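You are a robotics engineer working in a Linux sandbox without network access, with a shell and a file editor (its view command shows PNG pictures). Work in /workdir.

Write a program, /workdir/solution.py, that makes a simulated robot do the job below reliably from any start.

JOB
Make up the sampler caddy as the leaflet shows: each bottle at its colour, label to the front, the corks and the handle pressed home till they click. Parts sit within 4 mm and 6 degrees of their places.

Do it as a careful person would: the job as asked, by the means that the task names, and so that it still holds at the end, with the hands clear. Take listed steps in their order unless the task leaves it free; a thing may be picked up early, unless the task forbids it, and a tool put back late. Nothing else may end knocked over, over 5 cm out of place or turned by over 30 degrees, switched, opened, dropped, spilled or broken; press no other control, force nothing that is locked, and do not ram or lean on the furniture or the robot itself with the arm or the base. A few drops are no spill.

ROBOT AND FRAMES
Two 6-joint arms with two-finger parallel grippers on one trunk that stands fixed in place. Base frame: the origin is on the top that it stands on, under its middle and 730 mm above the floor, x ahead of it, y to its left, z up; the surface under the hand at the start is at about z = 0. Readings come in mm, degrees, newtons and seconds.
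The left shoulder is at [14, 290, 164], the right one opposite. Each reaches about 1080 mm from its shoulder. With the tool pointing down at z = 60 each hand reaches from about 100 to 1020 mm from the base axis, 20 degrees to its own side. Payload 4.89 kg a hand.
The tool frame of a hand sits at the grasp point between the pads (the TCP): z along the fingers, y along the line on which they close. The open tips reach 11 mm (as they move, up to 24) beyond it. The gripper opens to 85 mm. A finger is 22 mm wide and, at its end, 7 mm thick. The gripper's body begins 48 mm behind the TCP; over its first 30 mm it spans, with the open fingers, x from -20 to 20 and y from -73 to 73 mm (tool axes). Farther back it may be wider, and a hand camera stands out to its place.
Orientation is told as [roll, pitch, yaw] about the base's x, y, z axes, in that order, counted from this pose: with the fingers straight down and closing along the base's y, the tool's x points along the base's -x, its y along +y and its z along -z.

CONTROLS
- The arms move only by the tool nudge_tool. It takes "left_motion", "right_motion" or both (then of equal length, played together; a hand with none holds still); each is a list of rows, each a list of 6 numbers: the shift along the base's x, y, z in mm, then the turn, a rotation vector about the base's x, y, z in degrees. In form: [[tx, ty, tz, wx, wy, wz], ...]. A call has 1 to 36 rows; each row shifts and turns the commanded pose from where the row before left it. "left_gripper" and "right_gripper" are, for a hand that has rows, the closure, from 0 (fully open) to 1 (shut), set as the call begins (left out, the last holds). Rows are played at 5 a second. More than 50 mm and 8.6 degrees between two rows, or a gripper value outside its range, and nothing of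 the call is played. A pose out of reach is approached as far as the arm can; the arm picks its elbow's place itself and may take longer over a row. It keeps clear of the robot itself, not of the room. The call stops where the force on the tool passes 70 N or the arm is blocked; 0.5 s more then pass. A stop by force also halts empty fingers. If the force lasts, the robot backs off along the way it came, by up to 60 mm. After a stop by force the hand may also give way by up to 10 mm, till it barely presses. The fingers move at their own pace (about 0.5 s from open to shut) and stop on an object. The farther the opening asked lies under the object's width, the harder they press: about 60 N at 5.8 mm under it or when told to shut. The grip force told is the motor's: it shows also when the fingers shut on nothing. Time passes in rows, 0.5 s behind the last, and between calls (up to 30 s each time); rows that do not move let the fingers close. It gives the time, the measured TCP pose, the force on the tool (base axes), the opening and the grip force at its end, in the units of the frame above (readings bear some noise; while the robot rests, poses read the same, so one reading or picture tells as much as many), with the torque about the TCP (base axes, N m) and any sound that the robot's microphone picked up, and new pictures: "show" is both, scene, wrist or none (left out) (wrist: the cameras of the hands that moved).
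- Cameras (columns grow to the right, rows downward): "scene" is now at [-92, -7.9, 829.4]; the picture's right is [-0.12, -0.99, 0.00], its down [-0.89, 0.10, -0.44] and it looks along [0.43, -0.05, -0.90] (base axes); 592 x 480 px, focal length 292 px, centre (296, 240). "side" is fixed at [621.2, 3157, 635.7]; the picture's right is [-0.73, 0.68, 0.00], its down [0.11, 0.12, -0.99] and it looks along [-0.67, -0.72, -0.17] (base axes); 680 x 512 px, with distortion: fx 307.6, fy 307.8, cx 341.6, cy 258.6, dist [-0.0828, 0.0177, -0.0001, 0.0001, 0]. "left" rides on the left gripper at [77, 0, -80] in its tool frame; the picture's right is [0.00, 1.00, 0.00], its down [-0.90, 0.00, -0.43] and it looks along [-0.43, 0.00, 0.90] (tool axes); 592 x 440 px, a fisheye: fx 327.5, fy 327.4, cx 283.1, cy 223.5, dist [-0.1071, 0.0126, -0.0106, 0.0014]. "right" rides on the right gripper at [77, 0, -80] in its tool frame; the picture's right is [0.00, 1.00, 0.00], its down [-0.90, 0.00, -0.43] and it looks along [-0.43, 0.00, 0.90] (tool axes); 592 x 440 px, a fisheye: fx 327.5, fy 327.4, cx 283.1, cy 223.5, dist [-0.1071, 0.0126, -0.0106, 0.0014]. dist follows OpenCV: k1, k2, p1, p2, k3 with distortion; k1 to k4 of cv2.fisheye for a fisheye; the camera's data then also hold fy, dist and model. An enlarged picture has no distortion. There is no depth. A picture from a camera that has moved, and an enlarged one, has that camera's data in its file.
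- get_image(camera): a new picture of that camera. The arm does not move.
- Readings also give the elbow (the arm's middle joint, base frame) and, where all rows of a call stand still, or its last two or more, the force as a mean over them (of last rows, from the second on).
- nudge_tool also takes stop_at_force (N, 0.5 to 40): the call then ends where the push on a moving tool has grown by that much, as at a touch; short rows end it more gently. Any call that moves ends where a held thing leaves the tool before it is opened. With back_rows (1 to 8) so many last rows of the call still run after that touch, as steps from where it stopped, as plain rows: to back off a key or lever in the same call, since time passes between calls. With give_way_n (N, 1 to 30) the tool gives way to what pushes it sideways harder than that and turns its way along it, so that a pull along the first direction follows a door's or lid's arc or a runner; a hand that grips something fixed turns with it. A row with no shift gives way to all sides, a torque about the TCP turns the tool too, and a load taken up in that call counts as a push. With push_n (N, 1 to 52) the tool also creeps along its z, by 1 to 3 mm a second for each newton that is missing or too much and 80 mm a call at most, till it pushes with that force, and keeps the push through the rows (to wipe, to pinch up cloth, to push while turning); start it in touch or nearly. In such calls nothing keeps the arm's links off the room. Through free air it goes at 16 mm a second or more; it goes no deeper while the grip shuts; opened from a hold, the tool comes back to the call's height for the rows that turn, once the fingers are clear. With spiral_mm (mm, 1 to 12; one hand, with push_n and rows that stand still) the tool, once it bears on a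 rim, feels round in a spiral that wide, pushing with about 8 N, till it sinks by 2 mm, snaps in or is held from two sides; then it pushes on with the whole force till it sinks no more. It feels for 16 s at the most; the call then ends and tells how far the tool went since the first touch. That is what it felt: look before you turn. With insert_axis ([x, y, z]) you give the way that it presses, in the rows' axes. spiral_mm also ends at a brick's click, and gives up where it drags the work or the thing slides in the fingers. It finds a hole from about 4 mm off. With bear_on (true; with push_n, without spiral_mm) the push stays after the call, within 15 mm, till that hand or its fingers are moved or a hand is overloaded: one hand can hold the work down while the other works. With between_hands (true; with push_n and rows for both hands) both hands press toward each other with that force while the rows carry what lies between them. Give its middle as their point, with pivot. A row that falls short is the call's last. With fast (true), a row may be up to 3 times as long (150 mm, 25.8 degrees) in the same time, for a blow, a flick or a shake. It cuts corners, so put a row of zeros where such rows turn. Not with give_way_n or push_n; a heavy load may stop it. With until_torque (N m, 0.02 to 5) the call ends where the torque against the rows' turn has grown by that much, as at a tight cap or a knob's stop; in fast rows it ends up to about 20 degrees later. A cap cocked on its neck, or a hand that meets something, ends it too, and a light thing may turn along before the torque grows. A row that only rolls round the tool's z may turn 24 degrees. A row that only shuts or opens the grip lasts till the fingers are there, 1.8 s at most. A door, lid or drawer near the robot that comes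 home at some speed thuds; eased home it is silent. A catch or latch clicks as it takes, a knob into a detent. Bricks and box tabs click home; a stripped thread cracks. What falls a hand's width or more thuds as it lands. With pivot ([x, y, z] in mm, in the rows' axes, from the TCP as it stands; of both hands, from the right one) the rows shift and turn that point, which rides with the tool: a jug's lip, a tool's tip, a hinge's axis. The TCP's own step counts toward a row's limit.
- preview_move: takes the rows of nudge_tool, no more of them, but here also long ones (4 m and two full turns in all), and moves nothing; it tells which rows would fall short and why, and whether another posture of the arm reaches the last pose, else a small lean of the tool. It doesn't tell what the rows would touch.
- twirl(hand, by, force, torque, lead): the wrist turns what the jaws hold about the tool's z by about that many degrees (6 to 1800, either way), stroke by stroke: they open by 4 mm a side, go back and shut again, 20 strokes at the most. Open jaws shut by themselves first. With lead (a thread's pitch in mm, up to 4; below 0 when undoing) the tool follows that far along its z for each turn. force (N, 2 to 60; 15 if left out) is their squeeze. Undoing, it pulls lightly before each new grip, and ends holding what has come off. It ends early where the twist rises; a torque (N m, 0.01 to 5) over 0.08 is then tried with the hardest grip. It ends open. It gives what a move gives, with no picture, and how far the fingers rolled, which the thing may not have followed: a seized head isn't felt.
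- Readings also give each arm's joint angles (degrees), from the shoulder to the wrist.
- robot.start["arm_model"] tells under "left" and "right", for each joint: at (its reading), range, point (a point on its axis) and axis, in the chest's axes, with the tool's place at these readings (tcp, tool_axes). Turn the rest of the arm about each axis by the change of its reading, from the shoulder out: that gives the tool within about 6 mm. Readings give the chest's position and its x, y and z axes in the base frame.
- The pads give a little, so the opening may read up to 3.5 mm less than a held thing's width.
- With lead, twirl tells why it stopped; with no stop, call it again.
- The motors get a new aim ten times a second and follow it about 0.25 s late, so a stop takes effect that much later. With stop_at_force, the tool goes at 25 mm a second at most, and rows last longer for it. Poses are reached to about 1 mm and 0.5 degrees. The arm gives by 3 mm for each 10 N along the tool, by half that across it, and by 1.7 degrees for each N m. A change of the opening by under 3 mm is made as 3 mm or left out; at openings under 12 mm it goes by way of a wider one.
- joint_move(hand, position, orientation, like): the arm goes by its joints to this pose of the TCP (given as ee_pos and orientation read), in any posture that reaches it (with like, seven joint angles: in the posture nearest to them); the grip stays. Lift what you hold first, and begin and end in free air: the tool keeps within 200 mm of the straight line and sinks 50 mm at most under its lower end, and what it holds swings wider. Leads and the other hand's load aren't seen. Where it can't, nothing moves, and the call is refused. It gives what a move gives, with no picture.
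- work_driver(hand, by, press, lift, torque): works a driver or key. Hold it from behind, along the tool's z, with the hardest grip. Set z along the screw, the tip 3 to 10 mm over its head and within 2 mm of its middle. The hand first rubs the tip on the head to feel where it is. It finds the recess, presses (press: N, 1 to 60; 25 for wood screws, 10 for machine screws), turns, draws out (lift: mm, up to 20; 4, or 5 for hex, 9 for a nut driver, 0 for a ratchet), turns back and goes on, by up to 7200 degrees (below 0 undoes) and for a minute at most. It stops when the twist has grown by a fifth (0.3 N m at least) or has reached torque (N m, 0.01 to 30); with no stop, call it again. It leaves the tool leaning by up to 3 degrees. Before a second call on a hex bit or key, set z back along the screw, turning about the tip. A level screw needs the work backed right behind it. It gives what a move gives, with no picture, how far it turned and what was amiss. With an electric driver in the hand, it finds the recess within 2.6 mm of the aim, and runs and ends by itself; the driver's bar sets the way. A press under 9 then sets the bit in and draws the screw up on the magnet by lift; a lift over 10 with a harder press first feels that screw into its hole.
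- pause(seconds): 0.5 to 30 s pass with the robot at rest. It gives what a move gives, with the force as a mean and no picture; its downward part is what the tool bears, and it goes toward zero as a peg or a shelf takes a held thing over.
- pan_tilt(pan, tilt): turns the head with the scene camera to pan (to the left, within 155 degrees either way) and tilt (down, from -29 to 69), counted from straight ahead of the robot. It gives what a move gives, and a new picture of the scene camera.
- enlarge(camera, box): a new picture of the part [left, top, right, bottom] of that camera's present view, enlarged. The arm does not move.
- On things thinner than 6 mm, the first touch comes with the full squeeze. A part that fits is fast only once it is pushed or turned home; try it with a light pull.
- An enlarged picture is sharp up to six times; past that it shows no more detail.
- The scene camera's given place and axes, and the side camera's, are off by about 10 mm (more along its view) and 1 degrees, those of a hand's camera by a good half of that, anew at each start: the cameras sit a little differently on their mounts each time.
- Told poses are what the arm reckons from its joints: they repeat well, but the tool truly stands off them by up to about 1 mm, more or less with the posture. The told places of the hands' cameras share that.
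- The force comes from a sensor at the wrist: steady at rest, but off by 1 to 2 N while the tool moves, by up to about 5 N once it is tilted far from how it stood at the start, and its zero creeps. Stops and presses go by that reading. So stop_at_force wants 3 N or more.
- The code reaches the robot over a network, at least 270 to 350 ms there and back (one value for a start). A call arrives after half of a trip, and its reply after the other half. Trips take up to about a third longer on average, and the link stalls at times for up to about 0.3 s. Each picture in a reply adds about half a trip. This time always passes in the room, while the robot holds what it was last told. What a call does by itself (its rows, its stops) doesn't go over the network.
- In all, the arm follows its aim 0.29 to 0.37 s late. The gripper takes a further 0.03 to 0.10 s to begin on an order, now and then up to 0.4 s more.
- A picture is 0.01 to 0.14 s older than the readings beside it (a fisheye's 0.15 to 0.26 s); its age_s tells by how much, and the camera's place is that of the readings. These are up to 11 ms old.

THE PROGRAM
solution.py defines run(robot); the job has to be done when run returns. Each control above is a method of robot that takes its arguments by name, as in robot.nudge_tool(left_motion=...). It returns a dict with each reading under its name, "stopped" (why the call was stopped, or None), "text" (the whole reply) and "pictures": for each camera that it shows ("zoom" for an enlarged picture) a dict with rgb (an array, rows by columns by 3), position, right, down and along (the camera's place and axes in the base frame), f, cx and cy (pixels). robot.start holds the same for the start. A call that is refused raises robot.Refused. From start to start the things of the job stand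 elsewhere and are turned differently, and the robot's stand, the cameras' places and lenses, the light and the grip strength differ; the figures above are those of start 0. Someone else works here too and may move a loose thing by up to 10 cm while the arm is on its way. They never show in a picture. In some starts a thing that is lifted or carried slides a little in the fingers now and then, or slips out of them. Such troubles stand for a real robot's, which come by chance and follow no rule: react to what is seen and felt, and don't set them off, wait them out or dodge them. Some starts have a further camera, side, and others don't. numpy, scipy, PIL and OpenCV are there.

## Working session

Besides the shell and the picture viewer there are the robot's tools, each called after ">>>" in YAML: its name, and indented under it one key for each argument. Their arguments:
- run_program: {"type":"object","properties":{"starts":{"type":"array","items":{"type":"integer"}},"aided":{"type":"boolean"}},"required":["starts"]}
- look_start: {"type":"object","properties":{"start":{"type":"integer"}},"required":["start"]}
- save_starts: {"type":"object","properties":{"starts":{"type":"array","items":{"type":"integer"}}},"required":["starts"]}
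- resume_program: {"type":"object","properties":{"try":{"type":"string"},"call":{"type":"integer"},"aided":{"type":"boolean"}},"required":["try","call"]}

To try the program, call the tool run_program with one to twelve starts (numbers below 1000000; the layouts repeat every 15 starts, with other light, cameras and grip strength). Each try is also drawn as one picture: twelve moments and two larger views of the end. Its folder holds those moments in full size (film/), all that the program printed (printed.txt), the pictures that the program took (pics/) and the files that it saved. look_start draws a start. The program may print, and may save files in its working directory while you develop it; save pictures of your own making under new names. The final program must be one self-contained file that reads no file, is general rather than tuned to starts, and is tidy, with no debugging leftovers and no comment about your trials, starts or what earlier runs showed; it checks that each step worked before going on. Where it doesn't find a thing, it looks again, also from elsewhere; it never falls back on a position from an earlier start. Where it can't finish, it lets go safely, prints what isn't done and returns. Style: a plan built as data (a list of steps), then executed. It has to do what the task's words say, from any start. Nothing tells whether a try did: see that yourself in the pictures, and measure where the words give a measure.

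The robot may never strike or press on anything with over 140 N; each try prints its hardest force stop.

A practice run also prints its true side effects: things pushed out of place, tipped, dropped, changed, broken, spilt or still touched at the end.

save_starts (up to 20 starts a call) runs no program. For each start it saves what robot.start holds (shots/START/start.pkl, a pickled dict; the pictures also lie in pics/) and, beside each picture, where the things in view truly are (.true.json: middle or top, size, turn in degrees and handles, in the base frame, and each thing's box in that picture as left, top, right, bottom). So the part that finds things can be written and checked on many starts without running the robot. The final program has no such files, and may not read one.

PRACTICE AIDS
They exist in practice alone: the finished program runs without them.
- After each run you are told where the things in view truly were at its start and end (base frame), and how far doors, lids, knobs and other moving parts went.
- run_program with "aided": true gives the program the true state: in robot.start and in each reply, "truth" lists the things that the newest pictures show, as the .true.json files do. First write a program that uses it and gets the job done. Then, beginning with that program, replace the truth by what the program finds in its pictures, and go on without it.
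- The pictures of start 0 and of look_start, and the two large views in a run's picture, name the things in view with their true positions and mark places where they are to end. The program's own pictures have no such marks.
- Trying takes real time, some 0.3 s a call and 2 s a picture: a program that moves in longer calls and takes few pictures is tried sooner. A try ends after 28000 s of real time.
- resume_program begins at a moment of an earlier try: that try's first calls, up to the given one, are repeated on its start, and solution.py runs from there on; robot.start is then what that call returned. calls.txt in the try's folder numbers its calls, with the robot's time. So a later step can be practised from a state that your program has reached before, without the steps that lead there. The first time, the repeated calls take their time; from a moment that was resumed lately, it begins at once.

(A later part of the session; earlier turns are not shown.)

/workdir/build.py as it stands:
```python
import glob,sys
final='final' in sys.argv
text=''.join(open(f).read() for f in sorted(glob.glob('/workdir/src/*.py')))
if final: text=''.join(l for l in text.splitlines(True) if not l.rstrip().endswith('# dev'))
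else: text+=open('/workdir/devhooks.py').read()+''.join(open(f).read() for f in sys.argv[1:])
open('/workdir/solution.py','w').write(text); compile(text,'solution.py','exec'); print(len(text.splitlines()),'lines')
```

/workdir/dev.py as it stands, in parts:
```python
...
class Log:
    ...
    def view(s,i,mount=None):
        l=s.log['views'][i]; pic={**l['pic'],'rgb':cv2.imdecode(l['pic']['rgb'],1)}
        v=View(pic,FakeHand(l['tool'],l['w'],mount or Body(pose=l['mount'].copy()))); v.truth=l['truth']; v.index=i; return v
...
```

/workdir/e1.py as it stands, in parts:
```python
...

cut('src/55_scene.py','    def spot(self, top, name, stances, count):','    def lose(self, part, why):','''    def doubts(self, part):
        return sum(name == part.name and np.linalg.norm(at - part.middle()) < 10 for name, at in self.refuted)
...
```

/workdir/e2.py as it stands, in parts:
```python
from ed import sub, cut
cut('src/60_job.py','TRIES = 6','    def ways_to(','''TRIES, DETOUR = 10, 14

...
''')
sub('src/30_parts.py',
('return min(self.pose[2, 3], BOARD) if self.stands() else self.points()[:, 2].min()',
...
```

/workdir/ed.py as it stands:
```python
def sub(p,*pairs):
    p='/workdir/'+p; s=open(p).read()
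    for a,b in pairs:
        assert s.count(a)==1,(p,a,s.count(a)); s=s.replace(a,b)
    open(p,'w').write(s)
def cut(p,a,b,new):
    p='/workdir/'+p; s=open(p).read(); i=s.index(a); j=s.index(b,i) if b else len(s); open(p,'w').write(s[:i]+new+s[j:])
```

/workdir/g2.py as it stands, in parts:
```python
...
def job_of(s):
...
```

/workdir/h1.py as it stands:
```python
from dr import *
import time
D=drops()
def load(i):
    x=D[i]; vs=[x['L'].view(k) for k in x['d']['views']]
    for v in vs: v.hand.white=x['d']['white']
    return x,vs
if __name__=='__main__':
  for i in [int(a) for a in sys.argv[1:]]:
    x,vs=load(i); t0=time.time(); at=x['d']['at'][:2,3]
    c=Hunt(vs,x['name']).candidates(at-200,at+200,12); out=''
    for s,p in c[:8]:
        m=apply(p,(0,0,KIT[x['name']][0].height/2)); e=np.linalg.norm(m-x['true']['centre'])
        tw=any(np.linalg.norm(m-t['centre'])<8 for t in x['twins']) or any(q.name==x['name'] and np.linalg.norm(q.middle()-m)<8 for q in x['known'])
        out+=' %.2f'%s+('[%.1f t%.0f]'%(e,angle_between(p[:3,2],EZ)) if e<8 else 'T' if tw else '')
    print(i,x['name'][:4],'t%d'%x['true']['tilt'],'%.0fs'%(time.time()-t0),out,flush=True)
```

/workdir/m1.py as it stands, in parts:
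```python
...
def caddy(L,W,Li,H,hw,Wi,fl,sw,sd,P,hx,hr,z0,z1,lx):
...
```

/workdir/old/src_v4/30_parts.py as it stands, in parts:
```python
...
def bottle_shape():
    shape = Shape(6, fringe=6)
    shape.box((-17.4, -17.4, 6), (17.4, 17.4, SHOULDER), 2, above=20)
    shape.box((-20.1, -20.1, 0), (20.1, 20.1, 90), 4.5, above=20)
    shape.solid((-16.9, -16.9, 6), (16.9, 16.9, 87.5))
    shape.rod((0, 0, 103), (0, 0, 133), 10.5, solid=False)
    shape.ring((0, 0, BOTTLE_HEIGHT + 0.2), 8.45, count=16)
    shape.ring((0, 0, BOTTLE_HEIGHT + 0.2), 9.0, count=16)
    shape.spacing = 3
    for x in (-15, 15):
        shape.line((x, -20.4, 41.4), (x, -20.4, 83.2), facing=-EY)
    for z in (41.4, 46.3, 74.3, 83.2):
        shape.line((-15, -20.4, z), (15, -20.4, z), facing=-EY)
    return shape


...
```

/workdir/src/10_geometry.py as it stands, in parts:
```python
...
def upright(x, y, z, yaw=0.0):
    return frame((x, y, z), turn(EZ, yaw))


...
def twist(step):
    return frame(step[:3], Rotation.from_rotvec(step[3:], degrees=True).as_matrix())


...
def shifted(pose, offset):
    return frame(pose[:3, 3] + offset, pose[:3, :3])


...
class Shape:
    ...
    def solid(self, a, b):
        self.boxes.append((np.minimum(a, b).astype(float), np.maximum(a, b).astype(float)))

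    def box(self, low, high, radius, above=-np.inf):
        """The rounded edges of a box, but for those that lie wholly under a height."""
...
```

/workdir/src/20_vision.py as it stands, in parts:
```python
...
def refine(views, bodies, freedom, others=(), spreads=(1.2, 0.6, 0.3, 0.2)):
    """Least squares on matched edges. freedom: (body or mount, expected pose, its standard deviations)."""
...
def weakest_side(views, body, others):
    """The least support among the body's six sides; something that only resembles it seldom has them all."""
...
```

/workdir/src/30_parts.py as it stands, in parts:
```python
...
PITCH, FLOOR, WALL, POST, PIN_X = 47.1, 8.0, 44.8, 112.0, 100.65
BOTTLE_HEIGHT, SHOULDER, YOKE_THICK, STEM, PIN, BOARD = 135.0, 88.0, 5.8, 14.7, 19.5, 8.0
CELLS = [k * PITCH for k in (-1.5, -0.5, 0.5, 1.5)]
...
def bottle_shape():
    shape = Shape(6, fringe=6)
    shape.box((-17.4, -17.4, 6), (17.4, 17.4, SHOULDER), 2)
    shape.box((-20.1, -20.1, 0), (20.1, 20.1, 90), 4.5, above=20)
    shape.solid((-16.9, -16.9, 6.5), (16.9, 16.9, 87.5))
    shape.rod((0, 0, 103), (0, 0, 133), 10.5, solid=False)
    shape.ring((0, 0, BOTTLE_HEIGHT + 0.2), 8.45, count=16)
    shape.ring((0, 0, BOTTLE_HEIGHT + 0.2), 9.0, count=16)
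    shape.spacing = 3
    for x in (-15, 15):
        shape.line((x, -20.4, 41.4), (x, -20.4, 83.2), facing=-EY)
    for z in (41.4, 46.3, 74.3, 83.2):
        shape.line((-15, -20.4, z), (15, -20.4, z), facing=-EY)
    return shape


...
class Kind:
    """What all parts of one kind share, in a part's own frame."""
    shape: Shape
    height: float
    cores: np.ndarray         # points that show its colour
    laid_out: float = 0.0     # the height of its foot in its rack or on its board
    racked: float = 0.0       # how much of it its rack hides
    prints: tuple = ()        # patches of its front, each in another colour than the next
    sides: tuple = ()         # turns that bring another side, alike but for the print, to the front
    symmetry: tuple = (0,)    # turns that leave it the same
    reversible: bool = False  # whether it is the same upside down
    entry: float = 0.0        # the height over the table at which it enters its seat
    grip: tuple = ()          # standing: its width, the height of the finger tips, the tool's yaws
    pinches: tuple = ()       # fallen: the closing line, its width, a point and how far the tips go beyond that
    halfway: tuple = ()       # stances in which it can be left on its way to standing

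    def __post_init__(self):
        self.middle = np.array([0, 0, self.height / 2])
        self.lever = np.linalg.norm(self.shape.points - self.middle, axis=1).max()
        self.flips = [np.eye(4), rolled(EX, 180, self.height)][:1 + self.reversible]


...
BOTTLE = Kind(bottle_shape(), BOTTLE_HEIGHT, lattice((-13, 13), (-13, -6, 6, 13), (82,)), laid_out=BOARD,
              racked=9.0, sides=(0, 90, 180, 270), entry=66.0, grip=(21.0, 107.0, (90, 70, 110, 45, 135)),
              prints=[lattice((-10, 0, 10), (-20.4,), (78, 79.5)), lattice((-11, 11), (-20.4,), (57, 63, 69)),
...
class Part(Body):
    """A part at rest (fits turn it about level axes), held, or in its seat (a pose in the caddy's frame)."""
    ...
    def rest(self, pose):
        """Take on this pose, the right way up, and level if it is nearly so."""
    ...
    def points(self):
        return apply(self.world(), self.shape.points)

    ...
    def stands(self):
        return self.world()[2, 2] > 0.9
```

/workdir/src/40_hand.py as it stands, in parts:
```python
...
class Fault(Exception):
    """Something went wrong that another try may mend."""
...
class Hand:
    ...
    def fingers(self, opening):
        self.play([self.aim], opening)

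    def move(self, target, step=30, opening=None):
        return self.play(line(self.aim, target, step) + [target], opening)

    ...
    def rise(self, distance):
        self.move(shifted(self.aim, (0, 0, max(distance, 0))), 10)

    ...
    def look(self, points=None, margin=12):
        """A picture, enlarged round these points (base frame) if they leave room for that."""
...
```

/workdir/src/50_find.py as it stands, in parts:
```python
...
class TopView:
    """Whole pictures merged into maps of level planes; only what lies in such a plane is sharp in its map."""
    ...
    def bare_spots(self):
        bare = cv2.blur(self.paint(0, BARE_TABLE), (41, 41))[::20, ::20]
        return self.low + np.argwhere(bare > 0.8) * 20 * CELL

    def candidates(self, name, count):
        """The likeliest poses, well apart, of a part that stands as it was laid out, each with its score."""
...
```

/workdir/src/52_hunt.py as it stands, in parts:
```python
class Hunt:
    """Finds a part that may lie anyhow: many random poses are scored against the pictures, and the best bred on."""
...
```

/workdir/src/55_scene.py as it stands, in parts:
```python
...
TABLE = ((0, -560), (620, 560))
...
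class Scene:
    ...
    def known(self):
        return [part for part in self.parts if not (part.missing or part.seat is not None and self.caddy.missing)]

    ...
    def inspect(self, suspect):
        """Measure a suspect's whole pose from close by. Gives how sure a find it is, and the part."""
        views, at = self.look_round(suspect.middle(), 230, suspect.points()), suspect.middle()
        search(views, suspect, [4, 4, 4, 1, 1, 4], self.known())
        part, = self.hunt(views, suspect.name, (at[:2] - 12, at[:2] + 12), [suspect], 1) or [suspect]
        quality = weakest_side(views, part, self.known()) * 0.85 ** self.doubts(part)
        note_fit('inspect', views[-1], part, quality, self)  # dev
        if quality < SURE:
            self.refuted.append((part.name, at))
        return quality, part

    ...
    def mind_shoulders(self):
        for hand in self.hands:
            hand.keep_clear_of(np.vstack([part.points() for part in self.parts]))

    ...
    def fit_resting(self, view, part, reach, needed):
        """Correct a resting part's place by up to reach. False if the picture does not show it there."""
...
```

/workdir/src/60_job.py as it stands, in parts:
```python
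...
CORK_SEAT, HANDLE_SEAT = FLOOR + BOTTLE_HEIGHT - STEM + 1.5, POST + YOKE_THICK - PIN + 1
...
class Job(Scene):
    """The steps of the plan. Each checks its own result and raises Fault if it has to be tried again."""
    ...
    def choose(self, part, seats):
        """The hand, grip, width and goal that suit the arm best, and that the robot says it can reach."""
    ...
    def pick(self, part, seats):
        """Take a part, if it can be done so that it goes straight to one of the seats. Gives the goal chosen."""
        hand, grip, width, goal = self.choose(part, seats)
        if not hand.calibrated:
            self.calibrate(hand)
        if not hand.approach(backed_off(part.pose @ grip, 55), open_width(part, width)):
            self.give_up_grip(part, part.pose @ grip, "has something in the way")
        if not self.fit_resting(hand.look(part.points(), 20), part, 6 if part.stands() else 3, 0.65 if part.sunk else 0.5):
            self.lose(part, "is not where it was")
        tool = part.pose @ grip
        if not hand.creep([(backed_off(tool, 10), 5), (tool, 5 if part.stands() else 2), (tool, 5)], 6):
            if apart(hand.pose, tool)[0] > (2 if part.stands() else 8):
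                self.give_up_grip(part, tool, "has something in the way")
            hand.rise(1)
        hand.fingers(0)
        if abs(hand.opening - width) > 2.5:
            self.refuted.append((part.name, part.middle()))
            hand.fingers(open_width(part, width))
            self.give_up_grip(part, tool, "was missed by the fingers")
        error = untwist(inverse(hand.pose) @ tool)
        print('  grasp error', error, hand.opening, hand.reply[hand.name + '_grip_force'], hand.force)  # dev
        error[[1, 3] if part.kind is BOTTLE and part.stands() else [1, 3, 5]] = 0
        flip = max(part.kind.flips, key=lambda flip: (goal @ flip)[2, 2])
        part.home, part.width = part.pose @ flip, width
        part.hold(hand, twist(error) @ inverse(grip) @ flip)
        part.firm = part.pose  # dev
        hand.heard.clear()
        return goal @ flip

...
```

View /workdir/tmp/a.png

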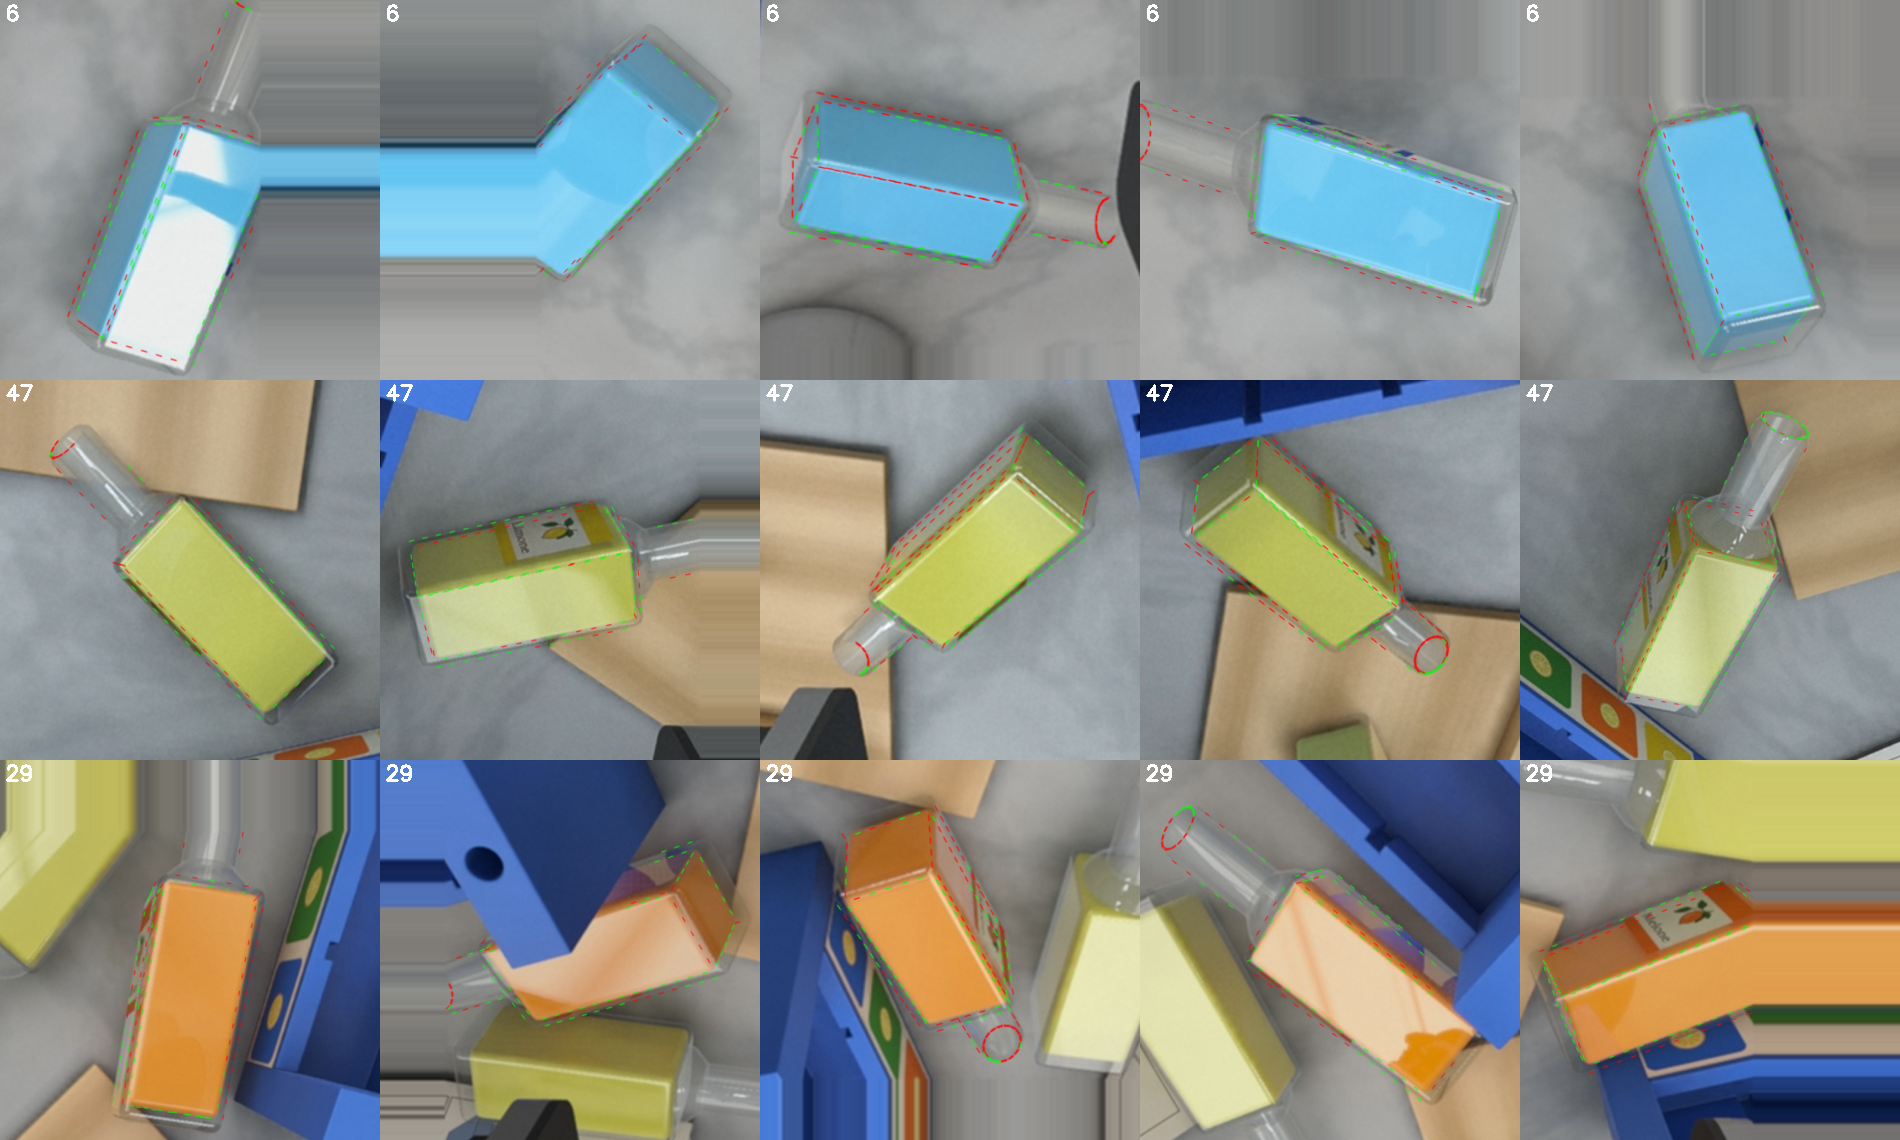

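```bash
cd /workdir && cat > e3.py <<'EOF'
from ed import sub, cut
sub('src/30_parts.py',
('shape.box((-17.4, -17.4, 6), (17.4, 17.4, SHOULDER), 2)','shape.box((-17.4, -17.4, 6), (17.4, 17.4, SHOULDER), 2, above=20)'),
('shape.solid((-16.9, -16.9, 6.5), (16.9, 16.9, 87.5))','shape.solid((-16.9, -16.9, 6), (16.9, 16.9, 87.5))'),
('racked=9.0, sides=(0, 90','clarity=0.7, sides=(0, 90'),
('''    prints: tuple = ()   ''','''    clarity: float = 1.0      # how well its edges show
    prints: tuple = ()   '''))
sub('src/55_scene.py',('weakest_side(views, part, self.known()) * 0.85 **','weakest_side(views, part, self.known()) / part.kind.clarity * 0.85 **'))
sub('src/60_job.py',('''        if not self.fit_resting(hand.look(part.points(), 20), part, 6 if part.stands() else 3, 0.65 if part.sunk else 0.5):
''','''        reach, needed = (6, 0.65) if part.stands() else (3, 0.5 * part.kind.clarity)
        if not self.fit_resting(hand.look(part.points(), 20), part, reach, needed):
'''))
EOF
python3 e3.py
cat > x_fumble.py <<'EOF'

# practice only: let go of some parts after the lift to exercise the recovery
_pick = Job.pick
def pick(self, part, seats):
    goal = _pick(self, part, seats)
    if not hasattr(self, 'rng'):
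        self.rng = np.random.default_rng(int(abs(self.caddy.pose[0, 3]) * 1000)); self.fumbled = []
    key = part.name.split()[-1]
    if part.stands() and self.fumbled.count(key) < dict(divider=2, bottle=1, cork=1, yoke=0, handle=0)[key] and self.rng.random() < 0.7:
        self.fumbled.append(key); hand, rng = part.hand, self.rng
        hand.rise(rng.uniform(70, 130))
        if key == 'cork': hand.move(shifted(hand.aim, np.r_[rng.normal(0, 15, 2), 0]))
        hand.move(hand.aim @ twist(rng.normal(0, 1, 6) * [1, .5, 0, 1, 2, 1] * (3 if key == 'bottle' else 1)))
        hand.fingers(part.width + 10); hand.rise(30)
        print('FUMBLE', part.name)
        raise Fault('fumbled')
    return goal
Job.pick = pick
_run2 = run
def run(robot):
    import builtins; P = builtins.print; lines = []
    builtins.print = lambda *a: lines.append(' '.join(map(str, a)))
    try: _run2(robot)
    finally:
        builtins.print = P; open('full.txt', 'w').write('\n'.join(lines)); P(lines[-1][:200])
EOF
cat > x_quiet.py <<'EOF'

_run2 = run
def run(robot):
    import builtins; P = builtins.print; lines = []
    builtins.print = lambda *a: lines.append(' '.join(map(str, a)))
    try: _run2(robot)
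    finally:
        builtins.print = P; open('full.txt', 'w').write('\n'.join(lines))
        for l in lines:
            if l.startswith(('fit', 'press', 'find', 'take', 'read', 'Not', 'The')): P(l[:130])
EOF
cat > g3.py <<'EOF'
# offline: plan picks for fallen parts
from g2 import *
import time
from h1 import load
P=builtins.print
for i in [int(a) for a in sys.argv[1:]]:
    x,vs=load(i); c=np.array(x['true']['centre']); at=c[:2]
    part=Part(x['name'],Hunt(vs,x['name']).candidates(at-6,at+6,1)[0]); refine(vs,[part],[(part,part.pose,[2,2,2,2,2,2])],x['known'],(2,1.2,.7,.4)); part.rest(part.pose)
    j=job_of(int(x['run'])%15); j.parts=x['known']+[part]; j.caddy=[p for p in j.parts if p.name=='caddy'][0]
    j.bare=TopView([x['L'].view(k) for k in range(7)],*TABLE).bare_spots(); j.mind_shoulders()
    z=dict(divider=FLOOR,bottle=FLOOR,cork=CORK_SEAT,yoke=POST,handle=HANDLE_SEAT)[x['name'].split()[-1]]; xx=CELLS[0] if 'cork' in x['name'] else 0
    seats=[j.caddy.pose@upright(xx,0,z)@upright(0,0,0,s) for s in part.kind.symmetry if not part.blank]
    t0=time.time(); P(i,'t%d z%d'%(x['true']['tilt'],c[2]),end=' ')
    try: j.choose(part,seats)
    except Fault as f: P(f)
    P('    %.0fs'%(time.time()-t0))
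EOF
(python3 g3.py 1 2 12 23 32 33 34 43 35 > tmp/o1 2>&1 & python3 g3.py 5 6 18 27 28 47 52 14 15 > tmp/o2 2>&1; wait); cat tmp/o1 tmp/o2 | paste - -
```

```text
1 t90 z23 choose divider 27.14 left 58.0 lean 35 55 [ 102. -160.   24.]	    6s
2 t90 z3 choose divider 17.56 left 48.0 lean 36 55 [ 80. 160.   0.]	    6s
12 t74 z38 choose divider 3.09 left 5.0 lean 49 25 [338.75 -61.59   8.  ]	    0s
23 t90 z11 choose divider 28.77 left 58.0 lean 54 35 [ 160. -120.   24.]	    4s
32 t90 z23 choose divider 15.85 left 48.0 lean 36 55 [320.  80.  58.]	    4s
33 t90 z25 choose divider 19.52 left 48.0 lean 45 45 [320.   0.  58.]	    5s
34 t99 z7 choose divider 14.69 left 48.0 lean 46 35 [320.   0.   0.]	    2s
43 t90 z44 choose divider 11.95 left 5.0 lean 55 35 [369.58 -74.75  65.98]	    0s
35 t56 z31 choose handle 0.25 left 7.7 lean 21 35 [284.11 -92.85  99.27]	    0s
5 t96 z23 choose pistachio bottle 42.28 left 40.2 lean 32 65 [ 80. 200.   0.]	    0s
6 t90 z20 choose aniseed bottle 14.52 left 40.2 lean 40 45 [200. -80.   0.]	    1s
18 t90 z20 choose aniseed bottle 15.18 left 40.2 lean 45 45 [280.  80.   0.]	    2s
27 t90 z20 choose lemon bottle 16.08 left 40.2 lean 36 55 [160. -80.   0.]	    1s
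28 t79 z40 choose aniseed bottle 20.63 right 40.2 lean 34 45 [320.  80.   0.]	    1s
47 t90 z20 choose lemon bottle 42.12 left 40.2 lean 36 55 [160. -80.   0.]	    1s
52 t60 z20 choose cork 18.01 left 28.6 lean 55 5 [437.87 -58.24 129.75]	    20s
14 t6 z15 choose yoke 0.25 left 42.0 lean 6 0 [338.75 -61.59 112.  ]	    0s
15 t8 z71 choose handle 0.37 left 19.8 lean 8 0 [338.75 -61.59  99.3 ]	    0s
```

```bash
cd /workdir && python3 build.py x_fumble.py
```

```text
1902 lines
```

>>> run_program:
  starts: [46,48,49,51,53,56]
  aided: true

```text
start 46: the program ran to its end; ended at 1191 s after 471 calls; force stops 0; side effects: none; picture: runs/015_start46/film.png
truly, at the start (base frame, mm): sampler caddy middle [375.0, -27.0, 56.0], turned -50.0 degrees; caddy divider middle [290.0, -236.0, 37.0], turned -87.0 degrees; caddy divider middle [293.0, -296.0, 37.0], turned -87.0 degrees; caddy divider middle [296.0, -356.0, 37.0], turned -87.0 degrees; lemon sampler bottle middle [344.0, 241.0, 76.0], turned -92.0 degrees; melon sampler bottle middle [366.0, 391.0, 76.0], turned -15.0 degrees; pistachio sampler bottle middle [339.0, 170.0, 76.0], turned -88.0 degrees; aniseed sampler bottle middle [349.0, 312.0, 76.0], turned -96.0 degrees; neck yoke middle [375.0, -292.0, 19.0], turned -87.0 degrees; wood topped cork middle [239.0, 249.0, 23.0], turned -94.0 degrees; wood topped cork middle [248.0, 385.0, 23.0], turned -94.0 degrees; wood topped cork middle [235.0, 181.0, 23.0], turned -94.0 degrees; wood topped cork middle [244.0, 317.0, 23.0], turned -94.0 degrees; caddy handle middle [457.0, -288.0, 61.0], turned -87.0 degrees; sampler leaflet middle [616.0, -32.0, 133.0], turned -88.0 degrees; lemon print tea towel middle [554.0, 402.0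, 18.0], its own corners [[645.0, 426.0, 1.0], [511.0, 511.0, 1.0], [503.0, 259.0, 1.0], [694.0, 397.0, 1.0]], 31% lying open
truly, at the end (base frame, mm): sampler caddy middle [378.0, -27.0, 56.0], turned -52.0 degrees; caddy divider middle [290.0, -236.0, 37.0], turned -87.0 degrees; caddy divider middle [202.0, 79.0, 29.0], turned -179.0 degrees; caddy divider middle [349.0, 10.0, 37.0], turned -52.0 degrees; lemon sampler bottle middle [344.0, 241.0, 76.0], turned -92.0 degrees; melon sampler bottle middle [366.0, 391.0, 76.0], turned -15.0 degrees; pistachio sampler bottle middle [339.0, 170.0, 76.0], turned -88.0 degrees; aniseed sampler bottle middle [349.0, 312.0, 76.0], turned -96.0 degrees; neck yoke middle [375.0, -292.0, 19.0], turned -87.0 degrees; wood topped cork middle [239.0, 249.0, 23.0], turned -94.0 degrees; wood topped cork middle [248.0, 385.0, 23.0], turned -94.0 degrees; wood topped cork middle [235.0, 181.0, 23.0], turned -94.0 degrees; wood topped cork middle [244.0, 317.0, 23.0], turned -94.0 degrees; caddy handle middle [457.0, -288.0, 61.0], turned -87.0 degrees
Not done: fit the divider at 0 mm; fit the divider at 47 mm; fit the bottle at -71 mm; fit the bottle at -24 mm; fit the bottle at 24 mm; fit the bottle at 71 mm; fit the yoke at 0 mm; fit the cork at

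start 48: the program ran to its end; ended at 240 s after 202 calls; force stops 0; side effects: none; picture: runs/015_start48/film.png
truly, at the start (base frame, mm): sampler caddy middle [360.0, -32.0, 56.0], turned -95.0 degrees; caddy divider middle [311.0, -291.0, 37.0], turned -76.0 degrees; caddy divider middle [326.0, -349.0, 37.0], turned -76.0 degrees; caddy divider middle [341.0, -407.0, 37.0], turned -76.0 degrees; lemon sampler bottle middle [276.0, 207.0, 76.0], turned -80.0 degrees; melon sampler bottle middle [257.0, 349.0, 76.0], turned -88.0 degrees; pistachio sampler bottle middle [285.0, 136.0, 76.0], turned -76.0 degrees; aniseed sampler bottle middle [266.0, 278.0, 76.0], turned -84.0 degrees; neck yoke middle [406.0, -328.0, 19.0], turned -76.0 degrees; wood topped cork middle [172.0, 195.0, 23.0], turned -82.0 degrees; wood topped cork middle [153.0, 330.0, 23.0], turned -82.0 degrees; wood topped cork middle [181.0, 128.0, 23.0], turned -82.0 degrees; wood topped cork middle [162.0, 262.0, 23.0], turned -82.0 degrees; caddy handle middle [486.0, -308.0, 61.0], turned -76.0 degrees; sampler leaflet middle [594.0, -43.0, 133.0], turned -74.0 degrees; lemon print tea towel middle [445.0, 387.0, 18.0], its own corners [[529.0, 428.0, 1.0], [381.0, 486.0, 1.0], [423.0, 237.0, 1.0], [583.0, 409.0, 1.0]], 31% lying open
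truly, at the end (base frame, mm): sampler caddy middle [360.0, -32.0, 56.0], turned -95.0 degrees; caddy divider middle [311.0, -291.0, 37.0], turned -75.0 degrees; caddy divider middle [361.0, -301.0, 24.0], turned -166.0 degrees; caddy divider middle [341.0, -407.0, 37.0], turned -76.0 degrees; lemon sampler bottle middle [276.0, 207.0, 76.0], turned -80.0 degrees; melon sampler bottle middle [257.0, 349.0, 76.0], turned -88.0 degrees; pistachio sampler bottle middle [285.0, 136.0, 76.0], turned -76.0 degrees; aniseed sampler bottle middle [266.0, 278.0, 76.0], turned -84.0 degrees; neck yoke middle [406.0, -328.0, 19.0], turned -76.0 degrees; wood topped cork middle [172.0, 195.0, 23.0], turned -82.0 degrees; wood topped cork middle [153.0, 330.0, 23.0], turned -82.0 degrees; wood topped cork middle [181.0, 128.0, 23.0], turned -82.0 degrees; wood topped cork middle [162.0, 262.0, 23.0], turned -82.0 degrees; caddy handle middle [486.0, -308.0, 61.0], turned -76.0 degrees; yoke board middle [399.0, -330.0, 14.0], turned -76.0 degrees
Not done: fit the divider at -47 mm; fit the divider at 0 mm; fit the divider at 47 mm; fit the bottle at -71 mm; fit the bottle at -24 mm; fit the bottle at 24 mm; fit the bottle at 71 mm; fit the yo

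start 49: the program ran to its end; ended at 425 s after 261 calls; force stops 0; side effects: none; picture: runs/015_start49/film.png
truly, at the start (base frame, mm): sampler caddy middle [331.0, -24.0, 56.0], turned -136.0 degrees; caddy divider middle [252.0, -255.0, 37.0], turned -95.0 degrees; caddy divider middle [247.0, -315.0, 37.0], turned -95.0 degrees; caddy divider middle [241.0, -374.0, 37.0], turned -95.0 degrees; lemon sampler bottle middle [373.0, 233.0, 76.0], turned -95.0 degrees; melon sampler bottle middle [390.0, 375.0, 76.0], turned -103.0 degrees; pistachio sampler bottle middle [365.0, 162.0, 76.0], turned -91.0 degrees; aniseed sampler bottle middle [381.0, 304.0, 76.0], turned -99.0 degrees; neck yoke middle [329.0, -322.0, 19.0], turned -95.0 degrees; wood topped cork middle [269.0, 247.0, 23.0], turned -97.0 degrees; wood topped cork middle [285.0, 382.0, 23.0], turned -97.0 degrees; wood topped cork middle [261.0, 179.0, 23.0], turned -97.0 degrees; wood topped cork middle [277.0, 314.0, 23.0], turned -97.0 degrees; caddy handle middle [411.0, -329.0, 61.0], turned -95.0 degrees; lemon print tea towel middle [604.0, 340.0, 18.0], its own corners [[697.0, 351.0, 1.0], [576.0, 454.0, 1.0], [533.0, 205.0, 1.0], [741.0, 315.0, 1.0]], 31% lying open; sampler leaflet middle [604.0, -60.0, 133.0], turned -96.0 degrees
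truly, at the end (base frame, mm): sampler caddy middle [331.0, -24.0, 56.0], turned -136.0 degrees; caddy divider middle [159.0, -246.0, 29.0], turned -96.0 degrees; caddy divider middle [247.0, -315.0, 37.0], turned -95.0 degrees; caddy divider middle [241.0, -374.0, 37.0], turned -95.0 degrees; lemon sampler bottle middle [373.0, 233.0, 76.0], turned -95.0 degrees; melon sampler bottle middle [390.0, 375.0, 76.0], turned -103.0 degrees; pistachio sampler bottle middle [365.0, 162.0, 76.0], turned -91.0 degrees; aniseed sampler bottle middle [381.0, 304.0, 76.0], turned -99.0 degrees; neck yoke middle [329.0, -322.0, 19.0], turned -95.0 degrees; wood topped cork middle [269.0, 247.0, 23.0], turned -97.0 degrees; wood topped cork middle [285.0, 382.0, 23.0], turned -97.0 degrees; wood topped cork middle [261.0, 179.0, 23.0], turned -97.0 degrees; wood topped cork middle [277.0, 314.0, 23.0], turned -97.0 degrees; caddy handle middle [411.0, -329.0, 61.0], turned -95.0 degrees; yoke board middle [321.0, -321.0, 14.0], turned -95.0 degrees
Not done: fit the divider at -47 mm; fit the divider at 0 mm; fit the divider at 47 mm; fit the bottle at -71 mm; fit the bottle at -24 mm; fit the bottle at 24 mm; fit the bottle at 71 mm; fit the yo

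start 51: the program ran to its end; ended at 951 s after 407 calls; force stops 0; side effects: none; picture: runs/015_start51/film.png
truly, at the start (base frame, mm): sampler caddy middle [287.0, -57.0, 56.0], turned 135.0 degrees; caddy divider middle [237.0, -312.0, 37.0], turned -75.0 degrees; caddy divider middle [252.0, -370.0, 37.0], turned -75.0 degrees; caddy divider middle [267.0, -428.0, 37.0], turned -75.0 degrees; lemon sampler bottle middle [191.0, 169.0, 76.0], turned -73.0 degrees; melon sampler bottle middle [169.0, 322.0, 76.0], turned 106.0 degrees; pistachio sampler bottle middle [224.0, 110.0, 76.0], turned -73.0 degrees; aniseed sampler bottle middle [172.0, 238.0, 76.0], turned -77.0 degrees; neck yoke middle [332.0, -349.0, 19.0], turned -75.0 degrees; wood topped cork middle [89.0, 144.0, 23.0], turned -75.0 degrees; wood topped cork middle [106.0, 78.0, 23.0], turned -75.0 degrees; wood topped cork middle [71.0, 210.0, 23.0], turned -75.0 degrees; caddy handle middle [412.0, -329.0, 61.0], turned -75.0 degrees; sampler leaflet middle [513.0, -60.0, 133.0], turned -71.0 degrees; lemon print tea towel middle [364.0, 353.0, 18.0], its own corners [[448.0, 395.0, 1.0], [299.0, 451.0, 1.0], [344.0, 202.0, 1.0], [502.0, 377.0, 1.0]], 31% lying open; yoke board middle [325.0, -351.0, 14.0], turned -75.0 degrees
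truly, at the end (base frame, mm): sampler caddy middle [289.0, -58.0, 56.0], turned 135.0 degrees; caddy divider middle [131.0, -27.0, 24.0], turned -150.0 degrees; caddy divider middle [288.0, -58.0, 37.0], turned -45.0 degrees; caddy divider middle [322.0, -91.0, 37.0], turned -45.0 degrees; lemon sampler bottle middle [191.0, 169.0, 76.0], turned -73.0 degrees; melon sampler bottle middle [169.0, 322.0, 76.0], turned 106.0 degrees; pistachio sampler bottle middle [224.0, 110.0, 76.0], turned -73.0 degrees; aniseed sampler bottle middle [172.0, 238.0, 76.0], turned -77.0 degrees; neck yoke middle [332.0, -349.0, 19.0], turned -75.0 degrees; wood topped cork middle [89.0, 144.0, 23.0], turned -75.0 degrees; wood topped cork middle [54.0, 276.0, 23.0], turned -75.0 degrees; wood topped cork middle [106.0, 78.0, 23.0], turned -75.0 degrees; wood topped cork middle [71.0, 210.0, 23.0], turned -75.0 degrees; caddy handle middle [412.0, -329.0, 61.0], turned -75.0 degrees
Not done: fit the divider at 47 mm; fit the bottle at -71 mm; fit the bottle at -24 mm; fit the bottle at 24 mm; fit the bottle at 71 mm; fit the yoke at 0 mm; fit the cork at -71 mm; press the cork a

start 53: the program ran to its end; ended at 1496 s after 770 calls; force stops 0; side effects: none; picture: runs/015_start53/film.png
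truly, at the start (base frame, mm): sampler caddy middle [284.0, -93.0, 56.0], turned 167.0 degrees; caddy divider middle [234.0, -311.0, 37.0], turned -77.0 degrees; caddy divider middle [247.0, -370.0, 37.0], turned -77.0 degrees; caddy divider middle [260.0, -428.0, 37.0], turned -77.0 degrees; lemon sampler bottle middle [215.0, 162.0, 76.0], turned -80.0 degrees; melon sampler bottle middle [195.0, 304.0, 76.0], turned -88.0 degrees; pistachio sampler bottle middle [225.0, 92.0, 76.0], turned -76.0 degrees; aniseed sampler bottle middle [185.0, 233.0, 76.0], turned -56.0 degrees; neck yoke middle [328.0, -351.0, 19.0], turned -77.0 degrees; wood topped cork middle [111.0, 150.0, 23.0], turned -82.0 degrees; wood topped cork middle [92.0, 284.0, 23.0], turned -82.0 degrees; wood topped cork middle [120.0, 82.0, 23.0], turned -82.0 degrees; wood topped cork middle [101.0, 217.0, 23.0], turned -82.0 degrees; caddy handle middle [408.0, -333.0, 61.0], turned -77.0 degrees; sampler leaflet middle [518.0, -42.0, 133.0], turned -75.0 degrees; lemon print tea towel middle [377.0, 357.0, 18.0], its own corners [[462.0, 397.0, 1.0], [314.0, 456.0, 1.0], [353.0, 206.0, 1.0], [515.0, 377.0, 1.0]], 31% lying open
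truly, at the end (base frame, mm): sampler caddy middle [288.0, -100.0, 56.0], turned 171.0 degrees; caddy divider middle [242.0, -93.0, 37.0], turned -9.0 degrees; caddy divider middle [334.0, -108.0, 37.0], turned -9.0 degrees; caddy divider middle [287.0, -101.0, 37.0], turned -9.0 degrees; lemon sampler bottle middle [358.0, -110.0, 76.0], turned 171.0 degrees; melon sampler bottle middle [241.0, -218.0, 24.0], turned 78.0 degrees; pistachio sampler bottle middle [225.0, 92.0, 76.0], turned -76.0 degrees; aniseed sampler bottle middle [185.0, 233.0, 76.0], turned -56.0 degrees; neck yoke middle [321.0, -354.0, 19.0], turned -78.0 degrees; wood topped cork middle [111.0, 149.0, 23.0], turned -82.0 degrees; wood topped cork middle [92.0, 284.0, 23.0], turned -82.0 degrees; wood topped cork middle [120.0, 82.0, 23.0], turned -82.0 degrees; wood topped cork middle [101.0, 217.0, 23.0], turned -82.0 degrees; caddy handle middle [408.0, -333.0, 61.0], turned -77.0 degrees
Not done: fit the bottle at -24 mm; fit the bottle at 24 mm; fit the bottle at 71 mm; fit the yoke at 0 mm; fit the cork at -71 mm; press the cork at -71 mm; fit the cork at -24 mm; press the cork at

start 56: the program ran to its end; ended at 358 s after 137 calls; force stops 0; side effects: none; picture: runs/015_start56/film.png
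truly, at the start (base frame, mm): sampler caddy middle [353.0, -17.0, 56.0], turned -85.0 degrees; caddy divider middle [286.0, -234.0, 37.0], turned -82.0 degrees; caddy divider middle [294.0, -293.0, 37.0], turned -82.0 degrees; caddy divider middle [302.0, -353.0, 37.0], turned -82.0 degrees; lemon sampler bottle middle [310.0, 268.0, 76.0], turned -8.0 degrees; melon sampler bottle middle [307.0, 411.0, 76.0], turned -89.0 degrees; pistachio sampler bottle middle [315.0, 196.0, 76.0], turned 0.0 degrees; aniseed sampler bottle middle [316.0, 340.0, 76.0], turned -85.0 degrees; neck yoke middle [376.0, -282.0, 19.0], turned -82.0 degrees; wood topped cork middle [220.0, 258.0, 23.0], turned -83.0 degrees; wood topped cork middle [203.0, 393.0, 23.0], turned -83.0 degrees; wood topped cork middle [228.0, 190.0, 23.0], turned -83.0 degrees; wood topped cork middle [212.0, 325.0, 23.0], turned -83.0 degrees; caddy handle middle [457.0, -271.0, 61.0], turned -82.0 degrees; lemon print tea towel middle [503.0, 406.0, 18.0], its own corners [[592.0, 436.0, 1.0], [452.0, 511.0, 1.0], [463.0, 259.0, 1.0], [643.0, 411.0, 1.0]], 31% lying open; sampler leaflet middle [565.0, 46.0, 133.0], turned -84.0 degrees
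truly, at the end (base frame, mm): sampler caddy middle [356.0, -16.0, 56.0], turned -84.0 degrees; caddy divider middle [286.0, -234.0, 37.0], turned -82.0 degrees; caddy divider middle [214.0, 95.0, 24.0], turned -120.0 degrees; caddy divider middle [352.0, 31.0, 37.0], turned -85.0 degrees; lemon sampler bottle middle [310.0, 268.0, 76.0], turned -8.0 degrees; melon sampler bottle middle [307.0, 411.0, 76.0], turned -89.0 degrees; pistachio sampler bottle middle [315.0, 196.0, 76.0], turned 0.0 degrees; aniseed sampler bottle middle [316.0, 340.0, 76.0], turned -85.0 degrees; neck yoke middle [376.0, -282.0, 19.0], turned -82.0 degrees; wood topped cork middle [220.0, 258.0, 23.0], turned -83.0 degrees; wood topped cork middle [203.0, 393.0, 23.0], turned -83.0 degrees; wood topped cork middle [228.0, 190.0, 23.0], turned -83.0 degrees; wood topped cork middle [212.0, 325.0, 23.0], turned -83.0 degrees; caddy handle middle [457.0, -271.0, 61.0], turned -82.0 degrees; bottle board middle [275.0, 299.0, 12.0], turned -83.0 degrees; sampler leaflet middle [565.0, 46.0, 133.0], turned -84.0 degrees
Not done: fit the divider at 0 mm; fit the divider at 47 mm; fit the bottle at -71 mm; fit the bottle at -24 mm; fit the bottle at 24 mm; fit the bottle at 71 mm; fit the yoke at 0 mm; fit the cork at
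```

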